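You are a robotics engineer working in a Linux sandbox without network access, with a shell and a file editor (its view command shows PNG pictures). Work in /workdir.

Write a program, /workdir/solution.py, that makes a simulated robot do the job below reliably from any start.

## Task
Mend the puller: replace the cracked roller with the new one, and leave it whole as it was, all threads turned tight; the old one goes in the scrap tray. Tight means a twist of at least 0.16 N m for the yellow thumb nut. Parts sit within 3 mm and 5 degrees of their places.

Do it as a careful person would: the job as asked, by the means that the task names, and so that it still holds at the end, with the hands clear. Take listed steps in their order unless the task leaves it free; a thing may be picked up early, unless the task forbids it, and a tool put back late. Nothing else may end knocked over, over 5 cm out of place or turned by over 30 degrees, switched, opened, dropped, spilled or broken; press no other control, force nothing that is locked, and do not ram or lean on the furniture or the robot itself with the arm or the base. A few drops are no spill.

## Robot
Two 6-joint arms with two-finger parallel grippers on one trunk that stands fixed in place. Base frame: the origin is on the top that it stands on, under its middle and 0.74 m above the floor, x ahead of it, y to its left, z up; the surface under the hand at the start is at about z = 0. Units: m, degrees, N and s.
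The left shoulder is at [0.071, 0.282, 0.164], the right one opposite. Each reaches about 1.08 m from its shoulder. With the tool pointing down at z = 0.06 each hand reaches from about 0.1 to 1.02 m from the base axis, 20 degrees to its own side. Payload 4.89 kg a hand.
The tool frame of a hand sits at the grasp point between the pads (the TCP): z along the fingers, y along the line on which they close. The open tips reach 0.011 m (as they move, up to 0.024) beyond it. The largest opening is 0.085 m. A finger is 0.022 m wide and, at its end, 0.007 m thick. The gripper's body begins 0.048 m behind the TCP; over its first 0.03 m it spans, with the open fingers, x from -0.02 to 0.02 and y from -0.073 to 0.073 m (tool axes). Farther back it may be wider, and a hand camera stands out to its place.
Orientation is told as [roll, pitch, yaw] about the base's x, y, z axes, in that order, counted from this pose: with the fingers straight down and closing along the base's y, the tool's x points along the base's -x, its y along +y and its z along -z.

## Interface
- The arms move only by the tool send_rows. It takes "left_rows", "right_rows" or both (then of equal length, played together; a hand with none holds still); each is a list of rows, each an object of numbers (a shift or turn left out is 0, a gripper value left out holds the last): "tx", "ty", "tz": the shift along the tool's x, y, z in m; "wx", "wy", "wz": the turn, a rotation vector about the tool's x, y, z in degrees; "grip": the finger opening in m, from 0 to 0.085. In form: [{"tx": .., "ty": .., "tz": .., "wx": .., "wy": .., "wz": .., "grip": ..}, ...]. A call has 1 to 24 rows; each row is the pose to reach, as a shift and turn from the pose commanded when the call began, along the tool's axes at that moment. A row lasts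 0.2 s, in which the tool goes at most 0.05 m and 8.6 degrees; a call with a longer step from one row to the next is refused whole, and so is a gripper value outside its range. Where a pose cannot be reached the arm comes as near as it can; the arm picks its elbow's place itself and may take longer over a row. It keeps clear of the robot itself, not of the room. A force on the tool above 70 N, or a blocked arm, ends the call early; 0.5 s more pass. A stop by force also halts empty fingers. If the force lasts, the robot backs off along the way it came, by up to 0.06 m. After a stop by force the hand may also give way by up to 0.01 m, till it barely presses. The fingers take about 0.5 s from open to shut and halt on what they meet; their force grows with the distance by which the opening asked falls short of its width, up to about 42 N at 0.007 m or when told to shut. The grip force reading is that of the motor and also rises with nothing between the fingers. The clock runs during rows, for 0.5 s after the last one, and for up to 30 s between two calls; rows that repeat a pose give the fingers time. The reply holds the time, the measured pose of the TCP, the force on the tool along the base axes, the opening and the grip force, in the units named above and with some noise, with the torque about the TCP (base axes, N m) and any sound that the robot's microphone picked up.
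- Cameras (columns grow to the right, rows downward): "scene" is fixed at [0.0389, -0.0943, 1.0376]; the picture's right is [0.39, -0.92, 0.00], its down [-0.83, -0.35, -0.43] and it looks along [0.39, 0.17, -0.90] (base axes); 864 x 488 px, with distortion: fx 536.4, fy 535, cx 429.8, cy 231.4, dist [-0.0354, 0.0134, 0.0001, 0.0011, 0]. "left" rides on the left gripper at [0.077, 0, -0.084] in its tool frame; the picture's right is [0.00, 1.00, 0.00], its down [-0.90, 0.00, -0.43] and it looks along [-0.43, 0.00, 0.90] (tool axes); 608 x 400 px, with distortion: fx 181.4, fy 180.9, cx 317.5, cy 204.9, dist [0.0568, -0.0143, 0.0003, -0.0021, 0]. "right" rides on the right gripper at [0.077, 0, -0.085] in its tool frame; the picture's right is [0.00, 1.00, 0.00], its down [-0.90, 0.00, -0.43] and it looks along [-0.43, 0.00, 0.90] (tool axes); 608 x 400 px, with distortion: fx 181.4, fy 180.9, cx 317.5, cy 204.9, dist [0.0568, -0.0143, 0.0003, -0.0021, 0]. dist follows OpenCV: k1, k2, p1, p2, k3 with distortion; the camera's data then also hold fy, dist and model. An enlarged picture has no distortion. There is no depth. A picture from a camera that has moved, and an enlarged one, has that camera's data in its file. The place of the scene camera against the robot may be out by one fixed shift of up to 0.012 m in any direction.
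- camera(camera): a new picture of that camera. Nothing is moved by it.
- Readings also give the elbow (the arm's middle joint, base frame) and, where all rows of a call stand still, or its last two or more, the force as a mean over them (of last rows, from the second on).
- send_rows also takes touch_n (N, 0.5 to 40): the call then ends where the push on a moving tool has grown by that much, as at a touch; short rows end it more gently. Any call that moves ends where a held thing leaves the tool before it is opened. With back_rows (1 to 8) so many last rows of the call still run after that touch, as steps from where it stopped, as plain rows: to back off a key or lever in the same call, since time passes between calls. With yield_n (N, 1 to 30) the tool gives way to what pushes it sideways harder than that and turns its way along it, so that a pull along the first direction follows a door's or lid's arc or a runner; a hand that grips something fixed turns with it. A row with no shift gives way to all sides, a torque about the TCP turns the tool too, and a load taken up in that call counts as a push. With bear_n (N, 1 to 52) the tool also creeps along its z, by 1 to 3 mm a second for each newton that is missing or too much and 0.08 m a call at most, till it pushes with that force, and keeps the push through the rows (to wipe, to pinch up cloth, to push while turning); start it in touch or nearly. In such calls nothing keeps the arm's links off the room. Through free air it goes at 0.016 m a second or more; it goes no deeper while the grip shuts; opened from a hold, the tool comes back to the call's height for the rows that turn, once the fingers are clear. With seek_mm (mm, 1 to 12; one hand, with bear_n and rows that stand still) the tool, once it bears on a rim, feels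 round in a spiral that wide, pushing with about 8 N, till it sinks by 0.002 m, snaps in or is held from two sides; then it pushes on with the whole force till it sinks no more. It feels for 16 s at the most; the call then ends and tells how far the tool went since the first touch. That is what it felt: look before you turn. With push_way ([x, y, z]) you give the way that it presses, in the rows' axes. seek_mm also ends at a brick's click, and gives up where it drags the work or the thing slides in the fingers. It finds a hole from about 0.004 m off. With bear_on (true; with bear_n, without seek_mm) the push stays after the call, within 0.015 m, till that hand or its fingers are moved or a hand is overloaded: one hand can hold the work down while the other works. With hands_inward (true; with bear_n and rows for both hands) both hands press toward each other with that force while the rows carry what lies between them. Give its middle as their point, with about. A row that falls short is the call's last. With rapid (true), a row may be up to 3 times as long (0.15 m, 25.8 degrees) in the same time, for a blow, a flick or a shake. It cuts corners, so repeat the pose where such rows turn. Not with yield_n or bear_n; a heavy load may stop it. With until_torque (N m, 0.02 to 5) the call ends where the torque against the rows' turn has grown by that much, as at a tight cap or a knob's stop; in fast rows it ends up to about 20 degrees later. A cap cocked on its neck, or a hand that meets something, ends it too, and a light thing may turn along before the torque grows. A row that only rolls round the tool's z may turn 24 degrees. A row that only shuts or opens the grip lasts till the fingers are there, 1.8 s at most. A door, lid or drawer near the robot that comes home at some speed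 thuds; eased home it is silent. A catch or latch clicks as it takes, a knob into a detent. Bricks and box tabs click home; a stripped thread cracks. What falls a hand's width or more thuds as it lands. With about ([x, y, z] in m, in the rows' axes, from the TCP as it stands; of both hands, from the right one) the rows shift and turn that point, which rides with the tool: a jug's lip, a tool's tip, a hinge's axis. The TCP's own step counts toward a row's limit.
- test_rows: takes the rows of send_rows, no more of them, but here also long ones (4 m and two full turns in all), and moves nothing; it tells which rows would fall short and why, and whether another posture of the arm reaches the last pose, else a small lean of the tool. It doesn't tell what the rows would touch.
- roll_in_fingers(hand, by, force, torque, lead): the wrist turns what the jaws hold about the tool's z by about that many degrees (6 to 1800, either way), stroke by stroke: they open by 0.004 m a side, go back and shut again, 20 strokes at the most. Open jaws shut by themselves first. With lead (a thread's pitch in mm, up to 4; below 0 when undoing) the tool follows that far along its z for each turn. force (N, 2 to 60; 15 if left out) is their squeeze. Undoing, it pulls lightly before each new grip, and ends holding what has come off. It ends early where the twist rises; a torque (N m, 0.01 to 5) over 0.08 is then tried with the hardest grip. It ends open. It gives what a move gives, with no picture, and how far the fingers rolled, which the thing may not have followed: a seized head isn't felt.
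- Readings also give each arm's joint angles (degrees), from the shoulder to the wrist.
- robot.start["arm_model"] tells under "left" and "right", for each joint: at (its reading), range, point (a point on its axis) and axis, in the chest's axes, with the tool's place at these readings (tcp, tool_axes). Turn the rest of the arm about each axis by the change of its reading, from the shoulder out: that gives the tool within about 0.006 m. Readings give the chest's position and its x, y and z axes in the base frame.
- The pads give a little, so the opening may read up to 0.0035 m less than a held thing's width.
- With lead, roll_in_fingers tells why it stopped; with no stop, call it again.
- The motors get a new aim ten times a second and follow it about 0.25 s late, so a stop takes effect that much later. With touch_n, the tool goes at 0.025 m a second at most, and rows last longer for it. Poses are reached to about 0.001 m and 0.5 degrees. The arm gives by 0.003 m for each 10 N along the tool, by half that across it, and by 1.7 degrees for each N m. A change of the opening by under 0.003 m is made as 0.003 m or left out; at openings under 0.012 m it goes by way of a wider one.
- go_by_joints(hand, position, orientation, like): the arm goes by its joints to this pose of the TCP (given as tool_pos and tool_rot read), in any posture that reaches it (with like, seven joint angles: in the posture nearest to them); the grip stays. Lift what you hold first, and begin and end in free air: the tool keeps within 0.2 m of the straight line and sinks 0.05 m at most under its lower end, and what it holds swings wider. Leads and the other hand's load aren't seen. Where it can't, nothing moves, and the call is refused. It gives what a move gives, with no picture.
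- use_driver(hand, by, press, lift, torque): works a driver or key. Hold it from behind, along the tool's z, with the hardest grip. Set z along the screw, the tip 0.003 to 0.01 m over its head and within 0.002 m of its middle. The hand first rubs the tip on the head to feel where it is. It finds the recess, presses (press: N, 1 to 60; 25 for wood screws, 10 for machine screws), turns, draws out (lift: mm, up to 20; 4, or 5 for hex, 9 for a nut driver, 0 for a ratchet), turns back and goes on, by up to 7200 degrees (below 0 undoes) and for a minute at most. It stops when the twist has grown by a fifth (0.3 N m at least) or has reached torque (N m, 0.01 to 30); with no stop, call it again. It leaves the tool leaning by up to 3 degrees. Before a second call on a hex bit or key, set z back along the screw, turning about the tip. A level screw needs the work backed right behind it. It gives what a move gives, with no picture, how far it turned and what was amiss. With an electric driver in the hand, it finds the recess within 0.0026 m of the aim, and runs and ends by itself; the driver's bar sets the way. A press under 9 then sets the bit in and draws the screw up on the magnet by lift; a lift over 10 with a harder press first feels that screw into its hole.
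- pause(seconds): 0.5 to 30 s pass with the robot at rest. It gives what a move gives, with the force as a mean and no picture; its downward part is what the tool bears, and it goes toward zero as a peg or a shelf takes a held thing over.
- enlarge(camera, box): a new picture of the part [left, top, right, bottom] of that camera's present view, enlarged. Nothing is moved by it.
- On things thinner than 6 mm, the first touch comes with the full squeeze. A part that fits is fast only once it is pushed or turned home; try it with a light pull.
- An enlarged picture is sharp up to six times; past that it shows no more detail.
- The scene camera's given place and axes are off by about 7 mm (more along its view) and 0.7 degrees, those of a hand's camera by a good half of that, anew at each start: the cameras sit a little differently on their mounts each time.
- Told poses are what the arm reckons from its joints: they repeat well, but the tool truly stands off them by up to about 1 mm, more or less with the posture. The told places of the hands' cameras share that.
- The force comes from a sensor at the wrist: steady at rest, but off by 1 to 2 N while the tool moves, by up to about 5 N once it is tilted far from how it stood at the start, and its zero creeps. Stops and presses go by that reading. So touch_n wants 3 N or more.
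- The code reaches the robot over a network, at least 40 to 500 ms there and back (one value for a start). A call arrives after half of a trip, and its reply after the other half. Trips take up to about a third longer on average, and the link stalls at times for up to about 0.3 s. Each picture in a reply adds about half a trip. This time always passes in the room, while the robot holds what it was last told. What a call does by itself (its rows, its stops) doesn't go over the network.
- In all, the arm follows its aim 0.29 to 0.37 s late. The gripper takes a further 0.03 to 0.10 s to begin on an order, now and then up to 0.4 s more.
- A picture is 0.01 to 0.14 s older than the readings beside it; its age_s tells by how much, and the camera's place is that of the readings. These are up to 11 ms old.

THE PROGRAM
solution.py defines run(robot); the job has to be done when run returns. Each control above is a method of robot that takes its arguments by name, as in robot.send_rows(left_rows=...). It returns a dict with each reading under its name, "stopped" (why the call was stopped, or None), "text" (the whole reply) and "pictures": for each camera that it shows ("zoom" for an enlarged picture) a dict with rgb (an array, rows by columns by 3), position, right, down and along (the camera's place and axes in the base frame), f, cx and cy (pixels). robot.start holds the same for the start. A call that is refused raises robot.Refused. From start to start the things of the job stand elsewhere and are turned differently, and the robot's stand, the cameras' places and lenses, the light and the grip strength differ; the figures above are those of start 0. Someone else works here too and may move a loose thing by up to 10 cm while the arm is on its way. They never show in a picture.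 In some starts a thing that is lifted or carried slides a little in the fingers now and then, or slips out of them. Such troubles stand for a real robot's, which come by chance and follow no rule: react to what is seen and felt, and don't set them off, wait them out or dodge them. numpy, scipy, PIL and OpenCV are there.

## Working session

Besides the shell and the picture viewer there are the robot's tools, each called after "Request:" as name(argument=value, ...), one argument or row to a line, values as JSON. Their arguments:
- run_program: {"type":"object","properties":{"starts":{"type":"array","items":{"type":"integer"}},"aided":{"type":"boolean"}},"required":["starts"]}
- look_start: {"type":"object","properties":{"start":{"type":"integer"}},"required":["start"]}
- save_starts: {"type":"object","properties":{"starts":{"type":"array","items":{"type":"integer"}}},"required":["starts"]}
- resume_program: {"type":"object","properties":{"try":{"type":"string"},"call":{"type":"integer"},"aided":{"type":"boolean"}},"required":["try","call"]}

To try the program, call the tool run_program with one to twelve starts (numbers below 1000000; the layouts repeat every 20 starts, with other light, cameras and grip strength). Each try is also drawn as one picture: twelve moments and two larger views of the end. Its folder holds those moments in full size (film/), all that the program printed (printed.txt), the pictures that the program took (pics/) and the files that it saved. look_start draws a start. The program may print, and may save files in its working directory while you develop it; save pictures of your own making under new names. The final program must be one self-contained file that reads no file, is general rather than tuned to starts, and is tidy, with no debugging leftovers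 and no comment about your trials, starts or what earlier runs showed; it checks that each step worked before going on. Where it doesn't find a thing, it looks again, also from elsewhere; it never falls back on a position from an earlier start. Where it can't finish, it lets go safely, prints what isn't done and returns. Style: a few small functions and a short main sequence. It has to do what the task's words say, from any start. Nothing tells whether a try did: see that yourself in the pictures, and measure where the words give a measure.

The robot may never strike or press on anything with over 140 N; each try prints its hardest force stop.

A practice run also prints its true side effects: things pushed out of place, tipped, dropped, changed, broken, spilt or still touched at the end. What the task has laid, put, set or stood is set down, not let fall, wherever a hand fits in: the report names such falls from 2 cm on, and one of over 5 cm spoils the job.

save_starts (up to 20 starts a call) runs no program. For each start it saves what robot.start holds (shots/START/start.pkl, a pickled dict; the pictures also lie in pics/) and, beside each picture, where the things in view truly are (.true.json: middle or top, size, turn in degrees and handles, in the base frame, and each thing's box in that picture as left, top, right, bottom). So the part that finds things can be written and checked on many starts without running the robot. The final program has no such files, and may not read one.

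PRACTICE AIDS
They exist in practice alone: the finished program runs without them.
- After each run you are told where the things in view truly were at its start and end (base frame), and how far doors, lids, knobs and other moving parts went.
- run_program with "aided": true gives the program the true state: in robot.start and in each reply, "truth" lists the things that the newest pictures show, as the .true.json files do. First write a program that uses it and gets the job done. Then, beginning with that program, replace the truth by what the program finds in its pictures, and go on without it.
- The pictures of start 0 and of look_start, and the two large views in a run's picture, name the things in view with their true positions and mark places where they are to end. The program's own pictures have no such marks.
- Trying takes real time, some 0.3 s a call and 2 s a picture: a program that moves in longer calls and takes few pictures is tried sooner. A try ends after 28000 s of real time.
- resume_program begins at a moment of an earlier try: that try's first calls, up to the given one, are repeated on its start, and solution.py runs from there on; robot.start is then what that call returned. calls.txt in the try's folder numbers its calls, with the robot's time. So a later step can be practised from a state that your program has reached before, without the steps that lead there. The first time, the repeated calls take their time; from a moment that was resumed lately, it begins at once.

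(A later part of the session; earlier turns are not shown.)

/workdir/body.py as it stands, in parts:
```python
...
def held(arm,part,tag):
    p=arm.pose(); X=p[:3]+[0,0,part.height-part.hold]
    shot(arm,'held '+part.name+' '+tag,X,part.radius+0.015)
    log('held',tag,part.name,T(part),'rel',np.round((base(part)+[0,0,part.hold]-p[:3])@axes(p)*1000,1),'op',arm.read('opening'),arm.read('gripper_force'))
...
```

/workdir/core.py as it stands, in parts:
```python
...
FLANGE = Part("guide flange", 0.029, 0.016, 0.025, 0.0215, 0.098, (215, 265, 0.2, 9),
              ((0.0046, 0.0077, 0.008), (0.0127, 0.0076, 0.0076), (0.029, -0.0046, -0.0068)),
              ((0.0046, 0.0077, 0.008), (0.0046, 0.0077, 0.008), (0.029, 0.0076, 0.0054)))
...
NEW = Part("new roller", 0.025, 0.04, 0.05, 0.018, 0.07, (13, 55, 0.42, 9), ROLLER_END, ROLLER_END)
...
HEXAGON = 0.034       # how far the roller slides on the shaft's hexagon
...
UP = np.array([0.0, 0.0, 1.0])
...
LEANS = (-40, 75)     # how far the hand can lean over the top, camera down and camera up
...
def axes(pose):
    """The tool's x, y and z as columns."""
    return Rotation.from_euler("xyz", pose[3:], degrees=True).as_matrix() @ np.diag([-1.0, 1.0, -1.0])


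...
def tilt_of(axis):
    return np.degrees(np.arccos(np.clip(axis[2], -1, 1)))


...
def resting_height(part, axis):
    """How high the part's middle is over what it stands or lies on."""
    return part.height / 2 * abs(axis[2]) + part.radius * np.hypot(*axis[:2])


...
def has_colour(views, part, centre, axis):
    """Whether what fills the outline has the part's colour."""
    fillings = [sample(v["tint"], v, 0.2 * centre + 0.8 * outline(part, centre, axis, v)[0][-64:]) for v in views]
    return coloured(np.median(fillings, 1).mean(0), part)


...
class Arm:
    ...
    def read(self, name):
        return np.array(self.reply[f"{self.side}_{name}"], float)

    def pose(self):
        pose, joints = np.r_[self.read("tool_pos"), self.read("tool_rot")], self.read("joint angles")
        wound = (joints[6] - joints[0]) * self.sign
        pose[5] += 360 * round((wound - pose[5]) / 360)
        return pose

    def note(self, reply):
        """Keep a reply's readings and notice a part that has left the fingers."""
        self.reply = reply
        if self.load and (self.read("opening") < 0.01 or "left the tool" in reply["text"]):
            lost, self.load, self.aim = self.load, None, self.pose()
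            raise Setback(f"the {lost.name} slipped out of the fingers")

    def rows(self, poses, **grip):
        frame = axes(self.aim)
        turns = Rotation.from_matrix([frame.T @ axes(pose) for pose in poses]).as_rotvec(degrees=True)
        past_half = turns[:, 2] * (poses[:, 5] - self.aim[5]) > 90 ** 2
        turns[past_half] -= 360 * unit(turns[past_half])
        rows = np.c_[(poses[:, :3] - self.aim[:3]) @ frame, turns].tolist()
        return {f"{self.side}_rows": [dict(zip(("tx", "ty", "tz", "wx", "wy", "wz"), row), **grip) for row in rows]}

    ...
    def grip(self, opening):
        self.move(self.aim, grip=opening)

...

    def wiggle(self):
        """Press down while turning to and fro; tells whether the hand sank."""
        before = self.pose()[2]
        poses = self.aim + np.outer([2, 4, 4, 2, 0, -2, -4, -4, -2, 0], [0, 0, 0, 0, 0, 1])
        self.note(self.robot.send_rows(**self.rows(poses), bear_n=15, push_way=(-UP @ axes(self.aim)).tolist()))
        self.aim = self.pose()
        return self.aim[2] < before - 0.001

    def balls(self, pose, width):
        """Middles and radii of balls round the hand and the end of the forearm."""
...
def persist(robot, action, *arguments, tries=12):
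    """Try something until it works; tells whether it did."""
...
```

```bash
cd /workdir && cat -n core.py | sed -n 420,830p
```

```text
   420	            self.move(self.rest)
   421	
   422	    def roll(self, **how):
   423	        """Turn the nut stroke by stroke until that stops by itself; gives the reason."""
   424	        for _ in range(6):
   425	            self.note(self.robot.roll_in_fingers(hand=self.side, force=32, **how))
   426	            self.aim = self.pose()
   427	            if self.reply["stopped"]:
   428	                return self.reply["stopped"]
   429	        raise Setback("the nut turns without end")
   430	
   431	    def look(self, point=None, size=0.045):
   432	        """The hand camera's view, enlarged round a point if one is given."""
   433	        self.note(self.robot.pause(seconds=0.5))
   434	        view = develop(self.robot.camera(camera=self.side)["pictures"][self.side], self.mount)
   435	        if point is None:
   436	            return view
   437	        limits = np.array(view["rgb"].shape[1::-1]) - 1
   438	        half = np.clip(view["f"] * size / abs((point - view["position"]) @ view["along"]), 33, limits[1] / 2)
   439	        middle = np.clip(project(view, point), half, limits - half)
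   440	        box = [int(edge) for edge in (*(middle - half), *(middle + half))]
   441	        return develop(self.robot.enlarge(camera=self.side, box=box)["pictures"]["zoom"], self.mount, view["cast"])
   442	
   443	    def look_from(self, pose, *target):
   444	        self.travel(pose)
   445	        return self.look(*target)
   446	
   447	    def seat(self, part):
   448	        return np.r_[self.shaft, part.seat]
   449	
   450	    def carrying(self, centre, yaw, lean):
   451	        """The pose that brings the middle of the held part to a point."""
   452	        pose = np.r_[centre, 0, lean, yaw]
   453	        pose[:3] -= axes(pose) @ self.load_centre
   454	        return pose
   455	
   456	    def release(self):
   457	        part, self.load = self.load, None
   458	        self.places[part] = self.aim[:3] + axes(self.aim) @ self.load_centre
   459	        self.grip(min(float(self.read("opening")) + 0.018, 0.085))
   460	
   461	
   462	# ---------------------------------------------------------------- finding things
   463	
   464	def glimpses(arm, part):
   465	    """Look over the top, if need be also from elsewhere; yields places that may hold the part, with close views."""
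   466	    arm.views, expected = [], [arm.places[part]] if part in arm.places else []
   467	    for poses in arm.lookouts:
   468	        arm.views += [arm.look_from(pose) for pose in poses]
   469	        arm.clutter = clutter(arm.views)
   470	        for guess in expected + sightings(arm.views[-2:], part):
   471	            yield guess, [arm.look_from(pose, guess) for pose in poses[::-1]]
   472	    raise Astray(f"the {part.name} isn't to be seen")
   473	
   474	
   475	def locate(arm, part):
   476	    """The middle and the axis of a part, standing or toppled."""
   477	    for guess, views in glimpses(arm, part):
   478	        found = fit(views, part, guess, (0.014, 0.014, 0.028), DIRECTIONS, tilt=0.2)
   479	        if found and has_colour(views, part, *found):
   480	            centre, axis = found
   481	            arm.places[part] = np.r_[centre[:2], max(centre[2], resting_height(part, axis) - 0.001)]
   482	            return arm.places[part], -axis if part.top == part.bottom and axis[2] < 0 else axis
   483	
   484	
   485	def on_shaft(arm, centre):
   486	    return np.linalg.norm(centre[:2] - arm.shaft) < 0.006
   487	
   488	
   489	def find_puller(arm):
   490	    """Look at the nut from several sides, to learn both the shaft's place and the camera's mount."""
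   491	    arm.mount, reach = np.zeros(6), (0.016, 0.016, 0.01)
   492	    nut = next(np.r_[guess[:2], NUT.seat] for guess, views in glimpses(arm, NUT)
   493	               if abs(guess[2] - NUT.seat) < 0.025 and fit(views[:1], NUT, guess, reach))
   494	    views, seen = [], []
   495	    for yaw, z, aside in ((-90, 0.24, 0), (-90, 0.16, 0), (0, 0.16, 0), (0, 0.19, 0.05), (0, 0.19, -0.05),
   496	                          (90, 0.24, 0), (90, 0.16, 0)):
   497	        pose = np.array([nut[0], nut[1] + aside, z, 0, 0, yaw])
   498	        if arm.route(pose):
   499	            view = arm.look_from(pose, nut, 0.07)
   500	            found = fit([view], NUT, nut, reach)
   501	            if found:
   502	                views.append(view)
   503	                seen.append(found[0] + UP * NUT.height / 2)
   504	    require(len(views) >= 5, "too few views of the nut")
   505	    arm.shaft, arm.mount = find_mount(views, seen, NUT.seat + NUT.height / 2)
   506	    arm.bearing = pinch_bearing([remount(view, arm.mount) for view in views], arm.shaft)
   507	    arm.places = {part: arm.seat(part) for part in (NUT, FLANGE, OLD)}
   508	
   509	
   510	def off_seat(arm, part):
   511	    """How far a part on the shaft seems to be from its seat, sideways."""
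   512	    found = fit([arm.look(arm.seat(part))], part, arm.seat(part), (0.004, 0.004, 0))
   513	    require(found, f"the {part.name} isn't on its seat")
   514	    return found[0] - arm.seat(part)
   515	
   516	
   517	def find_tray(views):
   518	    seen = sightings(views, TRAY, 0.02)
   519	    require(seen, "the scrap tray isn't to be seen")
   520	    return np.r_[seen[0][:2], TRAY_FLOOR]
   521	
   522	
   523	# ---------------------------------------------------------------- handling parts
   524	
   525	def obstacles(arm, part, centre):
   526	    """What stands round a place, as rows of x, y and height."""
   527	    away = np.linalg.norm(arm.clutter - centre[:2], axis=1)
   528	    near = arm.clutter[(part.radius + 0.012 < away) & (away < 0.4)]
   529	    heights = np.where(near[:, 0] > arm.shaft[0] + BACKDROP, LEAFLET_TOP, 0.05)
   530	    posts = np.r_[arm.shaft, STUD_TIP] + np.outer([0, PINCH_OFFSET], heading(arm.bearing))
   531	    rims = posts[:, None] + FLANGE.radius * heading(np.arange(0, 360, 20))
   532	    return np.r_[np.c_[near, heights], rims.reshape(-1, 3)]
   533	
   534	
   535	def choose(arm, part, centre, poses, cost=lambda pose: 0):
   536	    """Of the poses within reach, the one that leaves the hand room and costs least, in degrees of tilt."""
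   537	    things = obstacles(arm, part, centre)
   538	    blocked = [axes(pose) for pose in arm.blocked if np.linalg.norm(pose[:3] - centre) < 0.05]
   539	
   540	    def demerit(pose):
   541	        middles, radii = arm.balls(pose, part.width)
   542	        gaps = middles[:, None] - things
   543	        room = min(np.linalg.norm(np.maximum(gaps, [-9, -9, 0]), axis=-1).min(1) - radii)
   544	        cramped = 1000 * max(0.015 - room, 0) + 3000 * max(-room, 0)
   545	        tried = sum(40 * alike[1] ** 2 + 40 * (min(alike) > 0.98) for alike in ((axes(pose) * b).sum(0) for b in blocked))
   546	        return cost(pose) + cramped + tried + 0.5 * abs(pose[4]) + 0.08 * abs(pose[5] + 90 * arm.sign)
   547	
   548	    for pose in sorted(poses, key=demerit):
   549	        middles, radii = arm.balls(pose, part.width)
   550	        if min(middles[2:, 2] - radii[2:]) > 0.005 and arm.route(at_height(pose, pose[2] - 0.004)):
   551	            return pose
   552	    raise Astray(f"no pose for the {part.name} is in reach")
   553	
   554	
   555	def every(step, yaw):
   556	    """The yaws within the wrist's range that differ from this one by whole steps."""
   557	    return [turned for turned in yaw + np.arange(-360, 361, step) if abs(turned) <= 155]
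   558	
   559	
   560	def plan_grip(arm, part, centre, axis):
   561	    """The pose and the width at which to take a part so that it can be set down as upright as may be."""
   562	    def cost(pose):
   563	        held = held_axis(part, axis, pose)
   564	        lean = upright_lean(held)
   565	        return abs(lean - np.clip(lean, *LEANS)) + 100 * abs(held[1])
   566	
   567	    yaws, leans = YAWS, (0, 15, 30, 45)
   568	    if on_shaft(arm, centre):
   569	        yaws, leans = every(180, arm.bearing), (0,)
   570	    elif 12 < tilt_of(axis) < 168:
   571	        yaws = every(90, np.degrees(np.arctan2(axis[1], axis[0])))
   572	    if tilt_of(axis) > 45:
   573	        part, leans = part._replace(width=2 * part.radius, hold=part.hold - 0.18 * part.radius), (-40, -20, *leans)
   574	    poses = [grip_pose(part, centre, yaw, lean) for yaw, lean in product(yaws, leans)]
   575	    return choose(arm, part, centre, poses, cost), part.width
   576	
   577	
   578	def hover(arm, part, centre, axis):
   579	    """Bring the fingers over a part and see it from close by; gives its middle and axis, the grip pose and width."""
   580	    pose, width = plan_grip(arm, part, centre, axis)
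   581	    arm.grip(width + 0.018)
   582	    arm.blocked.append(pose)
   583	    arm.travel(pose, short=0.04)
   584	    lying = 45 < tilt_of(axis) < 135
   585	    found = fit([arm.look(centre)], part, centre, (0.007, 0.007, 0), [axis, -axis][:1 + lying], 0.1 * lying)
   586	    require(found, f"the {part.name} is no longer where it was")
   587	    shift = np.r_[found[0] - centre, 0, 0, 0]
   588	    arm.move(arm.aim + shift, grip=width + 0.007)
   589	    return *found, pose + shift, width
   590	
   591	
   592	def pick(arm, part):
   593	    """Find the part and take hold of it; the nut is unscrewed if it is on the shaft."""
   594	    centre, first_axis = locate(arm, part)
   595	    centre, axis, pose, width = hover(arm, part, centre, first_axis)
   596	    if part.top != part.bottom and axis @ first_axis < 0:
   597	        arm.blocked.pop()
   598	        centre, axis, pose, width = hover(arm, part, centre, axis)
   599	    if arm.move(pose, 0.004, touch_n=8):
   600	        require(arm.aim[2] < pose[2] + part.height / 4, f"something is in the way beside the {part.name}")
   601	        arm.move(at_height(arm.aim, arm.aim[2] + 0.001))
   602	    held = (centre - arm.aim[:3]) @ axes(pose), held_axis(part, axis, pose)
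   603	    if part is NUT and on_shaft(arm, centre):
   604	        require("come off" in arm.roll(by=-1800, lead=-PITCH_MM), "the nut didn't come off")
   605	    arm.grip(0)
   606	    if not 0.012 < arm.read("opening") < width + 0.001:
   607	        arm.grip(width + 0.01)
   608	        raise Setback(f"the fingers didn't close on the {part.name} alone")
   609	    arm.blocked.pop()
   610	    arm.load, (arm.load_centre, arm.load_axis) = part, held
   611	
   612	
   613	def gauge(arm):
   614	    """See how the held part really lies in the fingers."""
   615	    frame = axes(arm.aim)
   616	    centre = arm.aim[:3] + frame @ arm.load_centre
   617	    swung = Rotation.from_rotvec(np.outer([0, -10, 10, -20, 20], frame[:, 1]), degrees=True)
   618	    found = fit([arm.look(centre)], arm.load, centre, (0.008, 0.008, 0.01), swung.apply(frame @ arm.load_axis), 0.1)
   619	    require(found, f"the {arm.load.name} has shifted in the fingers")
   620	    pose = arm.pose()
   621	    arm.load_centre, arm.load_axis = (found[0] - pose[:3]) @ axes(pose), found[1] @ axes(pose)
   622	
   623	
   624	def lay(arm, spot):
   625	    """Set the held part down on a spot, as upright as the hand can bring it."""
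   626	    part, poses, best = arm.load, [], np.clip(upright_lean(arm.load_axis), *LEANS)
   627	    for yaw, lean in product(YAWS, (best, best - 12 * np.sign(best - 20))):
   628	        axis = axes(np.r_[spot, 0, lean, yaw]) @ arm.load_axis
   629	        poses.append(arm.carrying(spot + UP * resting_height(part, axis), yaw, lean))
   630	    pose = choose(arm, part, spot, poses, lambda pose: 2 * tilt_of(axes(pose) @ arm.load_axis))
   631	    arm.blocked.append(pose)
   632	    if abs(pose[4]) < 20:
   633	        arm.travel(at_height(pose, TRAVEL))
   634	        arm.move(at_height(pose, pose[2] + 0.06))
   635	    else:
   636	        arm.travel(pose, short=0.03)
   637	    touched = arm.lower(pose[2] - 0.015, 4)
   638	    require(touched and arm.aim[2] < pose[2] + 0.018, f"the {part.name} found no footing")
   639	    arm.blocked.pop()
   640	    arm.release()
   641	
   642	
   643	def set_aside(arm):
   644	    """Stand the held part on a clear spot near the puller; a leaning hand wants more room."""
   645	    spots = lattice(np.r_[arm.shaft - [0.04, 0], 0], (0.14, 0.26, 0), 0.02).reshape(-1, 3)
   646	    wanted = 0.06 if abs(upright_lean(arm.load_axis)) < 20 else 0.1
   647	    room = np.minimum(cKDTree(arm.clutter).query(spots[:, :2])[0], wanted)
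   648	    spots = spots[np.argsort(0.15 * np.linalg.norm(spots[:, :2] - arm.shaft, axis=1) - room)]
   649	    for spot in spots[:80]:
   650	        if all(arm.route(np.r_[spot[:2], 0.015, 0, 0, yaw]) for yaw in (-90 * arm.sign, 0)):
   651	            try:
   652	                return lay(arm, spot)
   653	            finally:
   654	                arm.clutter = np.r_[arm.clutter, [spot[:2]]]
   655	    raise Setback("no clear spot is in reach")
   656	
   657	
   658	def withdraw(arm):
   659	    if arm.load:
   660	        set_aside(arm)
   661	    arm.park()
   662	
   663	
   664	def scrap(arm):
   665	    """Set the held roller down in the tray and see that it is there."""
   666	    tray = find_tray(arm.views[:2])
   667	    beside = tray + 0.05 * heading(arm.aim[5])
   668	    lay(arm, find_tray([arm.look_from(np.r_[beside[:2], TRAVEL, arm.aim[3:]])]))
   669	    centre, _ = locate(arm, OLD)
   670	    require(np.linalg.norm(centre - find_tray(arm.views[:2])) < 0.055, "the cracked roller isn't in the tray")
   671	
   672	
   673	def line_up(arm, seat):
   674	    """Bring the held part upright over the shaft; gives the pose that puts it on the seat."""
   675	    lean = upright_lean(arm.load_axis)
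   676	    require(-10 < lean < 35, f"the {arm.load.name} lies askew in the fingers")
   677	    pose = choose(arm, arm.load, seat, [arm.carrying(seat, yaw, lean) for yaw in every(180, arm.bearing)])
   678	    arm.travel(at_height(pose, TRAVEL))
   679	    return pose
   680	
   681	
   682	def thread_on(arm):
   683	    """Lower the held part over the shaft, feeling for the hexagon's flats or for the thread's start."""
   684	    part = arm.load
   685	    seat = arm.seat(part) + UP * (THREAD if part is NUT else 0)
   686	    line_up(arm, seat)
   687	    gauge(arm)
   688	    pose = line_up(arm, seat)
   689	    if part is NEW:
   690	        tries = [arm.carrying(seat, pose[5] + turn, pose[4]) for turn in range(-32, 33, 8)]
   691	    else:
   692	        tries = [pose + np.r_[0.0005 * k ** 0.5 * heading(137.0 * k), 0, 0, 0] for k in range(12)]
   693	    arm.settle(at_height(tries[0], pose[2] - seat[2] + STUD_TIP + part.height / 2 + 0.004))
   694	    for pose in tries:
   695	        arm.move(at_height(pose, arm.aim[2]))
   696	        require(arm.lower(pose[2] - 0.008, 4 if part is NUT else 10, 0.003), f"the {part.name} found no footing")
   697	        while part is NEW and arm.aim[2] < pose[2] + HEXAGON + 0.004 and arm.wiggle():
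   698	            continue
   699	        if arm.aim[2] < pose[2] + 0.003:
   700	            return arm.release()
   701	        require(part is not NEW or arm.aim[2] > pose[2] + HEXAGON - 0.008, "the roller sticks on the hexagon")
   702	        arm.move(at_height(arm.aim, arm.aim[2] + 0.006))
   703	    raise Setback(f"the {part.name} won't go onto the shaft")
   704	
   705	
   706	def transfer(arm, part, put):
   707	    """Take a part and put it somewhere; if it has rolled away or toppled, it is first fetched and stood up."""
   708	    try:
   709	        pick(arm, part)
   710	    except Astray:
   711	        arm.park()
   712	        pick(arm.other, part)
   713	        raise Setback(f"the {part.name} had to be fetched by the other hand")
   714	    ready = abs(arm.load_axis[1]) < 0.15 and -10 < upright_lean(arm.load_axis) < 35
   715	    require(ready or put is set_aside, f"the {part.name} has to be stood up first")
   716	    put(arm)
   717	
   718	
   719	def fit_roller(arm):
   720	    transfer(arm, NEW, thread_on)
   721	    require(np.linalg.norm(off_seat(arm, NEW)) < 0.0015, "the new roller isn't down on its seat")
   722	
   723	
   724	def centre_flange(arm):
   725	    """Pinch the hub from two sides in turn until it stands true; the nut only draws tight on a centred flange."""
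   726	    lead, true_sides = np.zeros(3), 0
   727	    for yaw in (-90, 0) * 8:
   728	        pose = grip_pose(FLANGE, arm.seat(FLANGE) + 0.002 * UP, yaw)
   729	        across = axes(pose)[:, 1]
   730	        go = arm.move if abs(arm.aim[2] - pose[2]) < 0.006 else arm.travel
   731	        go(pose)
   732	        miss = off_seat(arm, FLANGE) @ across
   733	        if abs(miss) > 0.00025:
   734	            arm.settle(pose + np.r_[lead, 0, 0, 0], (0.001, 0.00015))
   735	            arm.grip(0)
   736	            arm.grip(FLANGE.width + 0.016)
   737	            miss = off_seat(arm, FLANGE) @ across
   738	            lead -= 0.6 * miss * across
   739	            true_sides = 0
   740	        true_sides += abs(miss) <= 0.00025
   741	        if true_sides == 2:
   742	            return
   743	    raise Setback("the flange won't stand true")
   744	
   745	
   746	def fit_flange(arm):
   747	    transfer(arm, FLANGE, thread_on)
   748	    require(np.linalg.norm(off_seat(arm, FLANGE)) < 0.002, "the flange isn't down on its seat")
   749	
   750	
   751	def wring(arm, turn, steps, enough):
   752	    """Turn the gripped nut in small steps until it resists enough; gives the last resistance in N m."""
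   753	    for _ in range(steps):
   754	        arm.move(arm.aim + [0, 0, 0, 0, 0, turn])
   755	        resistance = -np.sign(turn) * arm.read("torque")[2]
   756	        if resistance > enough:
   757	            break
   758	    return resistance
   759	
   760	
   761	def fasten(arm):
   762	    """Screw the nut down, try whether it holds, and leave it tight."""
   763	    if on_shaft(arm, locate(arm, NUT)[0]):
   764	        transfer(arm, NUT, set_aside)
   765	    centre_flange(arm)
   766	    transfer(arm, NUT, thread_on)
   767	    arm.settle(grip_pose(NUT, arm.seat(NUT) + UP * THREAD, arm.aim[5]))
   768	    arm.roll(by=1800, lead=PITCH_MM, torque=0.25)
   769	    arm.settle(grip_pose(NUT, arm.seat(NUT), 0))
   770	    seated = np.linalg.norm(off_seat(arm, NUT)) < 0.001
   771	    arm.grip(0)
   772	    wring(arm, -1, 40, 0.28)
   773	    holds = wring(arm, 1, 5, np.inf) > TIGHT
   774	    drawn = wring(arm, -1, 7, 0.28) > TIGHT
   775	    arm.grip(NUT.width + 0.016)
   776	    require(seated and holds and drawn, "the nut didn't draw tight")
   777	
   778	
   779	# ---------------------------------------------------------------- the job
   780	
   781	def prepared(step, arm, *arguments):
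   782	    """Do a step with empty hands and the other arm out of the way."""
   783	    withdraw(arm.other)
   784	    if arm.load:
   785	        set_aside(arm)
   786	    step(arm, *arguments)
   787	
   788	
   789	def persist(robot, action, *arguments, tries=12):
   790	    """Try something until it works; tells whether it did."""
   791	    for _ in range(tries):
   792	        try:
   793	            action(*arguments)
   794	            return True
   795	        except (Setback, robot.Refused) as trouble:
   796	            print(f"Setback: {trouble}")
   797	    return False
   798	
   799	
   800	def let_go(arm):
   801	    """The last resort for a part that can't be set aside: lower it where it is and open the fingers."""
   802	    arm.lower(0.01, 4)
   803	    arm.release()
   804	    arm.park()
   805	
   806	
   807	def run(robot):
   808	    left, right = Arm(robot, "left"), Arm(robot, "right")
   809	    left.other, right.other = right, left
   810	    steps = [("find the puller with the right hand", find_puller, right),
   811	             ("find the puller with the left hand", find_puller, left),
   812	             ("take off the nut", transfer, left, NUT, set_aside),
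   813	             ("take off the flange", transfer, left, FLANGE, set_aside),
   814	             ("put the cracked roller in the tray", transfer, right, OLD, scrap),
   815	             ("fit the new roller", fit_roller, left),
   816	             ("fit the flange", fit_flange, left),
   817	             ("screw the nut tight", fasten, left)]
   818	    while steps and persist(robot, prepared, *steps[0][1:]):
   819	        steps.pop(0)
   820	    if steps:
   821	        print("Not done:", "; ".join(what for what, *_ in steps))
   822	    for arm in (left, right):
   823	        if not persist(robot, withdraw, arm, tries=4) and arm.load:
   824	            persist(robot, let_go, arm, tries=1)
```

```bash
cd /workdir && cp core.py old/core_056.py && python - <<'EOF'
import re
s = open('core.py').read()

def sub(a, b):
    global s
    assert s.count(a) == 1, (s.count(a), a)
    s = s.replace(a, b)

sub('''    lead, true_sides = np.zeros(3), 0
    for yaw in (-90, 0) * 8:
''', '''    lead, true_sides = np.zeros(3), 0
    arm.grip(FLANGE.width + 0.016)
    for yaw in (-90, 0) * 8:
''')
sub('''        tried = sum(40 * alike[1] ** 2 + 40 * (min(alike) > 0.98) for alike in ((axes(pose) * b).sum(0) for b in blocked))
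''', '''        likeness = [(axes(pose) * frame).sum(0) for frame in blocked]
        tried = sum(40 * alike[1] ** 2 + 40 * (min(alike) > 0.98) for alike in likeness)
''')
sub('''        return abs(lean - np.clip(lean, *LEANS)) + 100 * abs(held[1])
''', '''        return 2 * abs(lean - np.clip(lean, *LEANS)) + 150 * abs(held[1])
''')
sub('''lambda pose: 2 * tilt_of(axes(pose) @ arm.load_axis))''', '''lambda pose: 3 * tilt_of(axes(pose) @ arm.load_axis))''')
sub('''def persist(robot, action, *arguments, tries=12):
    """Try something until it works; tells whether it did."""
    for _ in range(tries):
        try:
            action(*arguments)
            return True
        except (Setback, robot.Refused) as trouble:
            print(f"Setback: {trouble}")
    return False
''', '''def persist(robot, action, *arguments, tries=12):
    """Try something until it works, and tell whether it did; a search in vain counts for several tries."""
    while tries > 0:
        try:
            action(*arguments)
            return True
        except (Setback, robot.Refused) as trouble:
            print(f"Setback: {trouble}")
            tries -= 4 if isinstance(trouble, Astray) else 1
    return False
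''')
sub('''    def wiggle(self):
        """Press down while turning to and fro; tells whether the hand sank."""
        before = self.pose()[2]
        poses = self.aim + np.outer([2, 4, 4, 2, 0, -2, -4, -4, -2, 0], [0, 0, 0, 0, 0, 1])
        self.note(self.robot.send_rows(**self.rows(poses), bear_n=15, push_way=(-UP @ axes(self.aim)).tolist()))
        self.aim = self.pose()
        return self.aim[2] < before - 0.001
''', '''    def wiggle(self):
        """Press down while turning to and fro, for as long as the hand sinks."""
        before = np.inf
        while self.pose()[2] < before - 0.001:
            before = self.pose()[2]
            poses = self.aim + np.outer([2, 4, 4, 2, 0, -2, -4, -4, -2, 0], [0, 0, 0, 0, 0, 1])
            self.note(self.robot.send_rows(**self.rows(poses), bear_n=15, push_way=(-UP @ axes(self.aim)).tolist()))
            self.aim = self.pose()
''')
sub('''        while part is NEW and arm.aim[2] < pose[2] + HEXAGON + 0.004 and arm.wiggle():
            continue
''', '''        if part is NEW and arm.aim[2] < pose[2] + HEXAGON + 0.004:
            arm.wiggle()
''')
open('core.py', 'w').write(s)
EOF
awk 'length > 120 {print FILENAME": "FNR": "length}' core.py; cat tail.py | head -150; cat mk.sh
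```

```text
# ======================= development harness =======================
import pickle, time, traceback
np.set_printoptions(precision=4,suppress=True,linewidth=250)
def log(*a):
    with open('log.txt','a') as f: print(*a,file=f)
DATA=[]; TRUTH={}; CLOCK=[0.0]
TNAME={'thumb nut':'yellow thumb nut'}
def truth_of(part):
    t=TRUTH.get(TNAME.get(part.name,part.name)); return t and (t['centre'],t['yaw'],t['tilt'])
DROPS=dict(p={},left=0,when=(0.8,8)); ARMS={}; DUE=[None]; RNG=[None]
_init=Arm.__init__
def init(a,robot,side): _init(a,robot,side); ARMS[side]=a
Arm.__init__=init
def inject(kw):
    side='left' if 'left_rows' in kw else 'right'; rows=kw[side+'_rows']
    if DUE[0] is None or not ARMS[side].load or 'touch_n' in kw or 'bear_n' in kw: return False
    if DUE[0]>=len(rows): DUE[0]-=len(rows); return False
    k=DUE[0]; DUE[0]=None; DROPS['left']-=1
    kw[side+'_rows']=rows[:k]+[dict(r,grip=0.08) for r in rows[k:k+3]]
    return True
_pick=pick
def pick(arm,part):
    DUE[0]=None; _pick(arm,part)
    if DROPS['left']>0 and RNG[0].random()<DROPS['p'].get(part.name,0): DUE[0]=int(RNG[0].uniform(*DROPS['when'])/0.2)
class Spy:
    def __init__(s,r): s.r=r; s.start=r.start; s.Refused=r.Refused; s.n=0
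    def __getattr__(s,name):
        def call(**kw):
            dropped=name=='send_rows' and inject(kw)
            rep=getattr(s.r,name)(**kw); s.n+=1
            if dropped:
                rep['text']+='\nINJECTED left the tool'; rep['stopped']='INJECTED drop'
            if 'time' in rep: CLOCK[0]=rep['time']
            for t in rep.get('truth',[]):
                if 'centre' in t:
                    old=TRUTH.get(t['name']); TRUTH[t['name']]=t
            if name in ('send_rows','roll_in_fingers','pause'):
                h=kw.get('hand') or ('right' if 'right_rows' in kw else 'left')
                extra=[x for x in rep['text'].split('\n') if x and not x.startswith(('left_','right_','time','chest','left joints','right joints','head pan','stopped'))]
                if rep['stopped'] or name=='roll_in_fingers' or any('heard' in x or 'reach' in x for x in extra):
                    log(f'   #{s.n}',rep['time'],name,h,rep[h+'_tool_pos'],rep[h+'_tool_rot'],'op',rep[h+'_opening'],(rep['stopped'] or '')[:110].replace('the force on the tool changed by as much as was asked','TOUCH').split(';')[0],extra)
            if name=='send_rows' and len(kw.get('left_rows',[]))==1 and abs(abs(kw['left_rows'][0]['wz'])-1)<0.01: log('      tq',rep['left_tool_rot'][2],rep['left_torque'][2])
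            return rep
        return call
def brief(x):
    if isinstance(x,np.ndarray): return str(x.round(4))
    if isinstance(x,Part): return x.name
    if isinstance(x,Arm): return x.side
    if callable(x): return x.__name__
    if isinstance(x,(list,tuple)) and len(x)>4: return f'<{len(x)}>'
    if isinstance(x,(list,tuple)): return '('+' '.join(brief(y) for y in x)+')'
    if isinstance(x,dict): return 'view'
    return str(x)
def spy(name,enter=False):
    f=globals()[name]
    def g(*a,**k):
        if enter: log(f'== #{SPY[0].n}',CLOCK[0],name,*[brief(x) for x in a])
        try: r=f(*a,**k)
        except Setback as e:
            if enter: log('!! ',name,e)
            raise
        if not enter: log('  ',name,*[brief(x) for x in a],'->',brief(r))
        return r
    g.__name__=name; globals()[name]=g
for n in ('find_puller','pick','lay','scrap','thread_on','centre_flange','fasten'): spy(n,True)
for n in ('sightings','find_mount','pinch_bearing','choose','off_seat','wring'): spy(n)
def slim(v): return {k:(cv2.imencode('.jpg',x,[1,97])[1] if k=='rgb' else x) for k,x in v.items() if k not in('light','tint')}
_fit,_clutter,_gauge,_settle=fit,clutter,gauge,Arm.settle
def fit(views,part,guess,reach,directions=(UP,),tilt=0.0):
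    t0=time.time(); r=_fit(views,part,guess,reach,directions,tilt)
    DATA.append(dict(kind='fit',views=[slim(v) for v in views],part=part.name,guess=guess,reach=reach,directions=np.array(directions),tilt=tilt,found=r,truth=truth_of(part),time=CLOCK[0]))
    if reach[0]<0.015: log('   fit',len(DATA)-1,part.name,len(views),'guess',guess,'->',r and (r[0],r[1].round(2),round(float(clearness(views,part,*r)),2)),truth_of(part) or '',round(time.time()-t0,1))
    return r
def clutter(views):
    DATA.append(dict(kind='survey',views=[slim(v) for v in views],truth=dict(TRUTH),time=CLOCK[0])); return _clutter(views)
def gauge(arm):
    a=arm.load_centre; _gauge(arm); log('   gauge',(arm.load_centre-a)*1000,'lean',round(upright_lean(arm.load_axis),1))
def settle(arm,goal,*a):
    n=SPY[0].n; _settle(arm,goal,*a); log('   settle',SPY[0].n-n,(goal-arm.pose())[:2]*1000)
Arm.settle=settle
SPY=[None]; _run=run
def run(robot):
    RNG[0]=np.random.default_rng(int(robot.start['pictures']['scene']['rgb'].sum()) if 'scene' in robot.start.get('pictures',{}) else 0)
    SPY[0]=Spy(robot); t0=time.time()
    try: _run(SPY[0])
    except Exception as e: log(traceback.format_exc()); print('CRASH',repr(e))
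    log('END',CLOCK[0],'calls',SPY[0].n,'real',round(time.time()-t0))
    pickle.dump(DATA,open('data.pkl','wb'))
cat core.py tail.py > solution.py
echo "$1" >> solution.py
python -c "import solution"
```

```bash
cd /workdir && cat lg.py; ls runs | tail -12; for d in 304 319; do python lg.py "056_start$d" 'Setback|no longer|DROP|moved' | head -20; done
```

```text
import sys,re,glob
pat=sys.argv[2] if len(sys.argv)>2 else r'^==|^!!|heard|slipped|None \(|END|Traceback'
t0,t1=(map(float,sys.argv[3:5]) if len(sys.argv)>4 else (0,1e9))
for d in sorted(glob.glob(f'runs/{sys.argv[1]}/log.txt')):
    print('#####',d.split('/')[1]); t=0
    for l in open(d):
        m=re.search(r'#\d+ ([\d.]+)',l)
        if m: t=float(m.group(1))
        if t0<=t<=t1 and re.search(pat,l):
            l=l.replace('array','').replace('send_rows ','').replace('(view view) ','').replace('stopped in row','row').replace(' (left hand)','').replace(' (right hand)','').replace('<lambda> ','').replace("'INJECTED left the tool'",'').replace('thumb ','').replace('guide ','').replace(' roller','')
            l=re.sub(r'(\d\.\d{3})\d',r'\1',l); l=re.sub(r'[(),]','',l); l=re.sub(r'\b0\.(\d)',r'.\1',l)
            print(re.sub(r' +',' ',l.rstrip()).replace('[ ','[').replace(' ]',']')[:190])
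054_start312
055_start312
056_start301
056_start304
056_start312
056_start316
056_start317
056_start318
056_start319
056_start320
056_start322
056_start331
##### 056_start304
!! pick the flange is no longer where it was
##### 056_start319
!! pick the flange is no longer where it was
```

```bash
cd /workdir && for d in 304 319; do python lg.py "056_start$d" '.' | grep -B9 -A5 'no longer'; done
```

```text
 settle 9 [.231 .245]
 #331 524.1 left [.299 .074 .122] [-.1 -.1 -122.0] op .049 row 4: TOUCH []
 fit 33 new 1 guess [.300 .073 .07] -> [.300 .073 .07] [0. 0. 1.] .57 [.3 .074 .07] 24.0 0 .0
 off_seat left new -> [.000 .000 0.]
== #339 538.4 pick left flange
 sightings flange -> [.36 .21 .006]
 fit 35 flange 2 guess [.360 .212 .008] -> [.361 .212 .008] [-.02 -.02 1.] .45 [.361 .213 .008] -90.0 0 2.9
 choose left flange [.361 .212 .008] <84> cost -> [.361 .212 .029 0. 0. -105.]
 fit 36 flange 1 guess [.361 .212 .008] -> None [.403 .169 .008] -89.0 0 .0
!! pick the flange is no longer where it was
== #366 572.0 pick left flange
 sightings flange -> [.402 .168 .006]
 fit 38 flange 2 guess [.361 .212 .008] -> None [.403 .169 .008] -89.0 0 2.8
 fit 39 flange 2 guess [.402 .168 .006] -> [.403 .168 .008] [-.02 -.02 1.] .44 [.403 .169 .008] -89.0 0 2.6
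 choose left flange [.403 .168 .008] <84> cost -> [.403 .168 .029 0. 0. -90.]
 settle 3 [.071 -.209]
 #371 603.1 left [.298 -.027 .089] [-.2 .0 -121.5] op .049 row 14: TOUCH []
 fit 37 new 1 guess [.299 -.025 .07] -> [.299 -.026 .07] [0. -0. 1.] .56 [.3 -.026 .07] 92.0 0 .0
 off_seat left new -> [.000 -.000 -0.]
== #376 608.9 pick left flange
 sightings flange -> [.18 -.024 .006]
 fit 39 flange 2 guess [.179 -.025 .008] -> [.178 -.027 .008] [-0. .01 1.] .45 [.18 -.026 .008] .0 0 3.0
 choose left flange [.178 -.027 .008] <84> cost -> [.178 -.027 .030 0. 0. 0.]
 fit 40 flange 1 guess [.178 -.027 .008] -> None [.109 .044 .008] .0 0 .0
!! pick the flange is no longer where it was
== #403 642.5 pick left flange
 sightings flange -> [.108 .042 .006]
 fit 42 flange 2 guess [.178 -.027 .008] -> None [.109 .044 .008] .0 0 4.7
 fit 43 flange 2 guess [.108 .042 .006] -> [.108 .042 .007] [.02 .01 1.] .46 [.109 .044 .008] .0 0 3.3
 choose left flange [.108 .042 .007] <84> cost -> [.108 .042 .029 0. 0. -105.]
```

```bash
cd /workdir && python - <<'EOF'
s = open('core.py').read()
a = '''        if found and has_colour(views, part, *found):
            centre, axis = found
'''
b = '''        if found and found[0][2] > resting_height(part, found[1]) - 0.007 and has_colour(views, part, *found):
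            centre, axis = found
'''
assert s.count(a) == 1
open('core.py', 'w').write(s.replace(a, b))
EOF
bash mk.sh ""
```

```text
(no output)
```

Request:
run_program(
  starts=[426,400,401,402,403,404,405,407,408,409,410,411],
)

```text
start 426: the program ran to its end; ended at 898 s after 542 calls; force stops 0; side effects: none; picture: runs/057_start426/film.png
truly, at the start (base frame, m): new roller middle [0.036, 0.236, 0.02], turned 40.0 degrees; guide flange middle [0.15, 0.124, 0.098], turned -90.0 degrees; yellow thumb nut middle [0.15, 0.124, 0.114], turned -90.0 degrees; cracked roller middle [0.15, 0.124, 0.07], turned -90.0 degrees; scrap tray top [0.15, -0.17, 0.004], turned 90.0 degrees; leaflet middle [0.391, 0.004, 0.133], turned -108.0 degrees
truly, at the end (base frame, m): new roller middle [0.15, 0.124, 0.07], turned 28.0 degrees; guide flange middle [0.15, 0.124, 0.098], turned -90.0 degrees; yellow thumb nut middle [0.15, 0.124, 0.114], turned 37.0 degrees; cracked roller middle [0.151, -0.169, 0.024], turned -165.0 degrees; scrap tray top [0.15, -0.17, 0.004], turned 90.0 degrees; thread cone middle [0.303, -0.3, 0.068], turned 3.0 degrees; leaflet middle [0.391, 0.004, 0.133], turned -108.0 degrees

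start 400: the program ran to its end; ended at 1018 s after 678 calls; force stops 0; side effects: none; picture: runs/057_start400/film.png
truly, at the start (base frame, m): new roller middle [0.343, 0.23, 0.02], turned 41.0 degrees; guide flange middle [0.3, 0.024, 0.098], turned -90.0 degrees; yellow thumb nut middle [0.3, 0.024, 0.114], turned -90.0 degrees; cracked roller middle [0.3, 0.024, 0.07], turned -90.0 degrees; scrap tray top [0.3, -0.27, 0.004], turned 90.0 degrees; leaflet middle [0.546, -0.043, 0.133], turned -93.0 degrees; thread cone middle [0.453, -0.4, 0.068], turned 3.0 degrees; scrap tray middle [0.3, -0.27, 0.015], turned -90.0 degrees
truly, at the end (base frame, m): new roller middle [0.3, 0.024, 0.07], turned 25.0 degrees; guide flange middle [0.3, 0.024, 0.098], turned -90.0 degrees; yellow thumb nut middle [0.3, 0.024, 0.114], turned 37.0 degrees; cracked roller middle [0.302, -0.27, 0.024], turned -45.0 degrees; scrap tray top [0.3, -0.27, 0.004], turned 90.0 degrees; thread cone middle [0.453, -0.4, 0.068], turned 3.0 degrees; leaflet middle [0.546, -0.043, 0.133], turned -93.0 degrees; scrap tray middle [0.3, -0.27, 0.015], turned -90.0 degrees
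Setback: the thumb nut is no longer where it was

start 401: the program ran to its end; ended at 1018 s after 579 calls; force stops 0; side effects: none; picture: runs/057_start401/film.png
truly, at the start (base frame, m): new roller middle [0.373, 0.108, 0.02], turned 21.0 degrees; guide flange middle [0.25, 0.074, 0.098], turned -90.0 degrees; yellow thumb nut middle [0.25, 0.074, 0.114], turned -90.0 degrees; cracked roller middle [0.25, 0.074, 0.07], turned -90.0 degrees; scrap tray top [0.25, -0.22, 0.004], turned 90.0 degrees; leaflet middle [0.54, -0.061, 0.133], turned -89.0 degrees; thread cone middle [0.403, -0.35, 0.068], turned 3.0 degrees
truly, at the end (base frame, m): new roller middle [0.25, 0.074, 0.07], turned 25.0 degrees; guide flange middle [0.25, 0.074, 0.098], turned -90.0 degrees; yellow thumb nut middle [0.25, 0.074, 0.114], turned 140.0 degrees; cracked roller middle [0.252, -0.217, 0.024], turned -30.0 degrees; scrap tray top [0.25, -0.22, 0.004], turned 90.0 degrees; thread cone middle [0.403, -0.35, 0.068], turned 3.0 degrees; leaflet middle [0.54, -0.061, 0.133], turned -89.0 degrees
Setback: the new roller has to be stood up first

start 402: the program ran to its end; ended at 1015 s after 626 calls; force stops 0; side effects: none; picture: runs/057_start402/film.png
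truly, at the start (base frame, m): new roller middle [0.18, 0.127, 0.02], turned 170.0 degrees; guide flange middle [0.3, 0.024, 0.098], turned -90.0 degrees; yellow thumb nut middle [0.3, 0.024, 0.114], turned -90.0 degrees; cracked roller middle [0.3, 0.024, 0.07], turned -90.0 degrees; scrap tray top [0.3, -0.27, 0.004], turned 90.0 degrees; leaflet middle [0.546, 0.105, 0.133], turned -80.0 degrees; thread cone middle [0.453, -0.4, 0.068], turned 3.0 degrees
truly, at the end (base frame, m): new roller middle [0.3, 0.024, 0.07], turned -154.0 degrees; guide flange middle [0.3, 0.024, 0.098], turned -33.0 degrees; yellow thumb nut middle [0.3, 0.024, 0.114], turned 140.0 degrees; cracked roller middle [0.3, -0.27, 0.024], turned -45.0 degrees; scrap tray top [0.3, -0.27, 0.004], turned 90.0 degrees; thread cone middle [0.453, -0.4, 0.068], turned 3.0 degrees; leaflet middle [0.546, 0.105, 0.133], turned -80.0 degrees; scrap tray middle [0.3, -0.27, 0.015], turned -90.0 degrees
Setback: the guide flange is no longer where it was

start 403: the program ran to its end; ended at 937 s after 632 calls; force stops 0; side effects: none; picture: runs/057_start403/film.png
truly, at the start (base frame, m): new roller middle [0.215, 0.143, 0.02], turned -180.0 degrees; guide flange middle [0.25, -0.026, 0.098], turned -90.0 degrees; yellow thumb nut middle [0.25, -0.026, 0.114], turned -90.0 degrees; cracked roller middle [0.25, -0.026, 0.07], turned -90.0 degrees; scrap tray top [0.25, -0.32, 0.004], turned 90.0 degrees; leaflet middle [0.571, 0.042, 0.133], turned -91.0 degrees; thread cone middle [0.403, -0.45, 0.068], turned 3.0 degrees
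truly, at the end (base frame, m): new roller middle [0.25, -0.026, 0.07], turned -156.0 degrees; guide flange middle [0.25, -0.026, 0.098], turned -90.0 degrees; yellow thumb nut middle [0.25, -0.026, 0.114], turned 122.0 degrees; cracked roller middle [0.25, -0.323, 0.024], turned -120.0 degrees; scrap tray top [0.25, -0.32, 0.004], turned 90.0 degrees; thread cone middle [0.403, -0.45, 0.068], turned 3.0 degrees; leaflet middle [0.571, 0.042, 0.133], turned -91.0 degrees

start 404: the program ran to its end; ended at 978 s after 509 calls; force stops 0; side effects: none; picture: runs/057_start404/film.png
truly, at the start (base frame, m): new roller middle [0.244, 0.246, 0.02], turned 52.0 degrees; guide flange middle [0.3, 0.074, 0.098], turned -90.0 degrees; yellow thumb nut middle [0.3, 0.074, 0.114], turned -90.0 degrees; cracked roller middle [0.3, 0.074, 0.07], turned -90.0 degrees; scrap tray top [0.3, -0.22, 0.004], turned 90.0 degrees; leaflet middle [0.564, -0.008, 0.133], turned -106.0 degrees; thread cone middle [0.453, -0.35, 0.068], turned 3.0 degrees; scrap tray middle [0.3, -0.22, 0.015], turned -90.0 degrees
truly, at the end (base frame, m): new roller middle [0.3, 0.074, 0.07], turned 26.0 degrees; guide flange middle [0.3, 0.074, 0.098], turned -25.0 degrees; yellow thumb nut middle [0.3, 0.074, 0.114], turned 108.0 degrees; cracked roller middle [0.302, -0.217, 0.024], turned -180.0 degrees; scrap tray top [0.3, -0.22, 0.004], turned 90.0 degrees; thread cone middle [0.453, -0.35, 0.068], turned 3.0 degrees; leaflet middle [0.564, -0.008, 0.133], turned -106.0 degrees; scrap tray middle [0.3, -0.22, 0.015], turned -90.0 degrees

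start 405: the program ran to its end; ended at 972 s after 573 calls; force stops 0; side effects: none; picture: runs/057_start405/film.png
truly, at the start (base frame, m): guide flange middle [0.25, 0.074, 0.098], turned -90.0 degrees; yellow thumb nut middle [0.25, 0.074, 0.114], turned -90.0 degrees; cracked roller middle [0.25, 0.074, 0.07], turned -90.0 degrees; scrap tray top [0.25, -0.22, 0.004], turned 90.0 degrees; leaflet middle [0.504, 0.08, 0.133], turned -94.0 degrees; thread cone middle [0.403, -0.35, 0.068], turned 3.0 degrees
truly, at the end (base frame, m): new roller middle [0.25, 0.074, 0.07], turned -36.0 degrees; guide flange middle [0.25, 0.074, 0.098], turned -59.0 degrees; yellow thumb nut middle [0.25, 0.074, 0.114], turned 98.0 degrees; cracked roller middle [0.251, -0.222, 0.024], turned -45.0 degrees; scrap tray top [0.25, -0.22, 0.004], turned 90.0 degrees; thread cone middle [0.403, -0.35, 0.068], turned 3.0 degrees; leaflet middle [0.504, 0.08, 0.133], turned -94.0 degrees
Setback: the guide flange is no longer where it was

start 407: the program ran to its end; ended at 904 s after 496 calls; force stops 0; side effects: none; picture: runs/057_start407/film.png
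truly, at the start (base frame, m): new roller middle [0.333, 0.173, 0.02], turned -170.0 degrees; guide flange middle [0.25, 0.074, 0.098], turned -90.0 degrees; yellow thumb nut middle [0.25, 0.074, 0.114], turned -90.0 degrees; cracked roller middle [0.25, 0.074, 0.07], turned -90.0 degrees; scrap tray top [0.25, -0.22, 0.004], turned 90.0 degrees; thread cone middle [0.403, -0.35, 0.068], turned 3.0 degrees; leaflet middle [0.494, 0.081, 0.133], turned -85.0 degrees
truly, at the end (base frame, m): new roller middle [0.25, 0.074, 0.07], turned -145.0 degrees; guide flange middle [0.25, 0.074, 0.098], turned -90.0 degrees; yellow thumb nut middle [0.25, 0.074, 0.114], turned 157.0 degrees; cracked roller middle [0.249, -0.216, 0.024], turned -150.0 degrees; scrap tray top [0.25, -0.22, 0.004], turned 90.0 degrees; thread cone middle [0.403, -0.35, 0.068], turned 3.0 degrees; leaflet middle [0.494, 0.081, 0.133], turned -85.0 degrees

start 408: the program ran to its end; ended at 940 s after 564 calls; force stops 0; side effects: none; picture: runs/057_start408/film.png
truly, at the start (base frame, m): new roller middle [0.387, 0.253, 0.02], turned 10.0 degrees; guide flange middle [0.3, 0.124, 0.098], turned -90.0 degrees; yellow thumb nut middle [0.3, 0.124, 0.114], turned -90.0 degrees; cracked roller middle [0.3, 0.124, 0.07], turned -90.0 degrees; scrap tray top [0.3, -0.17, 0.004], turned 90.0 degrees; leaflet middle [0.547, 0.197, 0.133], turned -94.0 degrees; thread cone middle [0.453, -0.3, 0.068], turned 3.0 degrees
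truly, at the end (base frame, m): new roller middle [0.3, 0.124, 0.07], turned 25.0 degrees; guide flange middle [0.3, 0.124, 0.098], turned -90.0 degrees; yellow thumb nut middle [0.3, 0.124, 0.114], turned 79.0 degrees; cracked roller middle [0.298, -0.168, 0.024], turned -30.0 degrees; scrap tray top [0.3, -0.17, 0.004], turned 90.0 degrees; leaflet middle [0.547, 0.197, 0.133], turned -94.0 degrees; thread cone middle [0.453, -0.3, 0.068], turned 3.0 degrees

start 409: the program ran to its end; ended at 1007 s after 559 calls; force stops 0; side effects: none; picture: runs/057_start409/film.png
truly, at the start (base frame, m): new roller middle [0.18, 0.023, 0.02], turned 49.0 degrees; guide flange middle [0.3, 0.074, 0.098], turned -90.0 degrees; yellow thumb nut middle [0.3, 0.074, 0.114], turned -90.0 degrees; cracked roller middle [0.3, 0.074, 0.07], turned -90.0 degrees; scrap tray top [0.3, -0.22, 0.004], turned 90.0 degrees; leaflet middle [0.516, 0.104, 0.133], turned -95.0 degrees; thread cone middle [0.453, -0.35, 0.068], turned 3.0 degrees; scrap tray middle [0.3, -0.22, 0.015], turned -90.0 degrees
truly, at the end (base frame, m): new roller middle [0.3, 0.074, 0.07], turned 87.0 degrees; guide flange middle [0.3, 0.074, 0.098], turned -90.0 degrees; yellow thumb nut middle [0.3, 0.074, 0.114], turned 142.0 degrees; cracked roller middle [0.301, -0.216, 0.024], turned -135.0 degrees; scrap tray top [0.3, -0.22, 0.004], turned 90.0 degrees; thread cone middle [0.453, -0.35, 0.068], turned 3.0 degrees; leaflet middle [0.516, 0.104, 0.133], turned -95.0 degrees; scrap tray middle [0.3, -0.22, 0.015], turned -90.0 degrees

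start 410: the program ran to its end; ended at 1028 s after 608 calls; force stops 0; side effects: none; picture: runs/057_start410/film.png
truly, at the start (base frame, m): new roller middle [0.213, 0.344, 0.02], turned 154.0 degrees; guide flange middle [0.3, 0.074, 0.098], turned -90.0 degrees; yellow thumb nut middle [0.3, 0.074, 0.114], turned -90.0 degrees; cracked roller middle [0.3, 0.074, 0.07], turned -90.0 degrees; scrap tray top [0.3, -0.22, 0.004], turned 90.0 degrees; leaflet middle [0.545, -0.027, 0.133], turned -77.0 degrees; thread cone middle [0.453, -0.35, 0.068], turned 3.0 degrees; scrap tray middle [0.3, -0.22, 0.015], turned -90.0 degrees
truly, at the end (base frame, m): new roller middle [0.3, 0.074, 0.07], turned 147.0 degrees; guide flange middle [0.3, 0.074, 0.098], turned -90.0 degrees; yellow thumb nut middle [0.3, 0.074, 0.114], turned 108.0 degrees; cracked roller middle [0.301, -0.222, 0.024], turned -45.0 degrees; scrap tray top [0.3, -0.22, 0.004], turned 90.0 degrees; thread cone middle [0.453, -0.35, 0.068], turned 3.0 degrees; leaflet middle [0.545, -0.027, 0.133], turned -77.0 degrees; scrap tray middle [0.3, -0.22, 0.015], turned -90.0 degrees

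start 411: the program ran to its end; ended at 1212 s after 613 calls; force stops 0; side effects: none; picture: runs/057_start411/film.png
truly, at the start (base frame, m): new roller middle [0.05, 0.21, 0.02], turned -44.0 degrees; guide flange middle [0.2, -0.026, 0.098], turned -90.0 degrees; yellow thumb nut middle [0.2, -0.026, 0.114], turned -90.0 degrees; cracked roller middle [0.2, -0.026, 0.07], turned -90.0 degrees; scrap tray top [0.2, -0.32, 0.004], turned 90.0 degrees; leaflet middle [0.496, -0.183, 0.133], turned -90.0 degrees; thread cone middle [0.353, -0.45, 0.068], turned 3.0 degrees; scrap tray middle [0.2, -0.32, 0.015], turned -90.0 degrees
truly, at the end (base frame, m): new roller middle [0.2, -0.026, 0.07], turned 24.0 degrees; guide flange middle [0.2, -0.026, 0.098], turned -76.0 degrees; yellow thumb nut middle [0.2, -0.026, 0.114], turned 140.0 degrees; cracked roller middle [0.193, -0.32, 0.024], turned -146.0 degrees; scrap tray top [0.201, -0.319, 0.004], turned 90.0 degrees; leaflet middle [0.496, -0.183, 0.133], turned -90.0 degrees; thread cone middle [0.353, -0.45, 0.068], turned 3.0 degrees
Setback: the cracked roller slipped out of the fingers
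```

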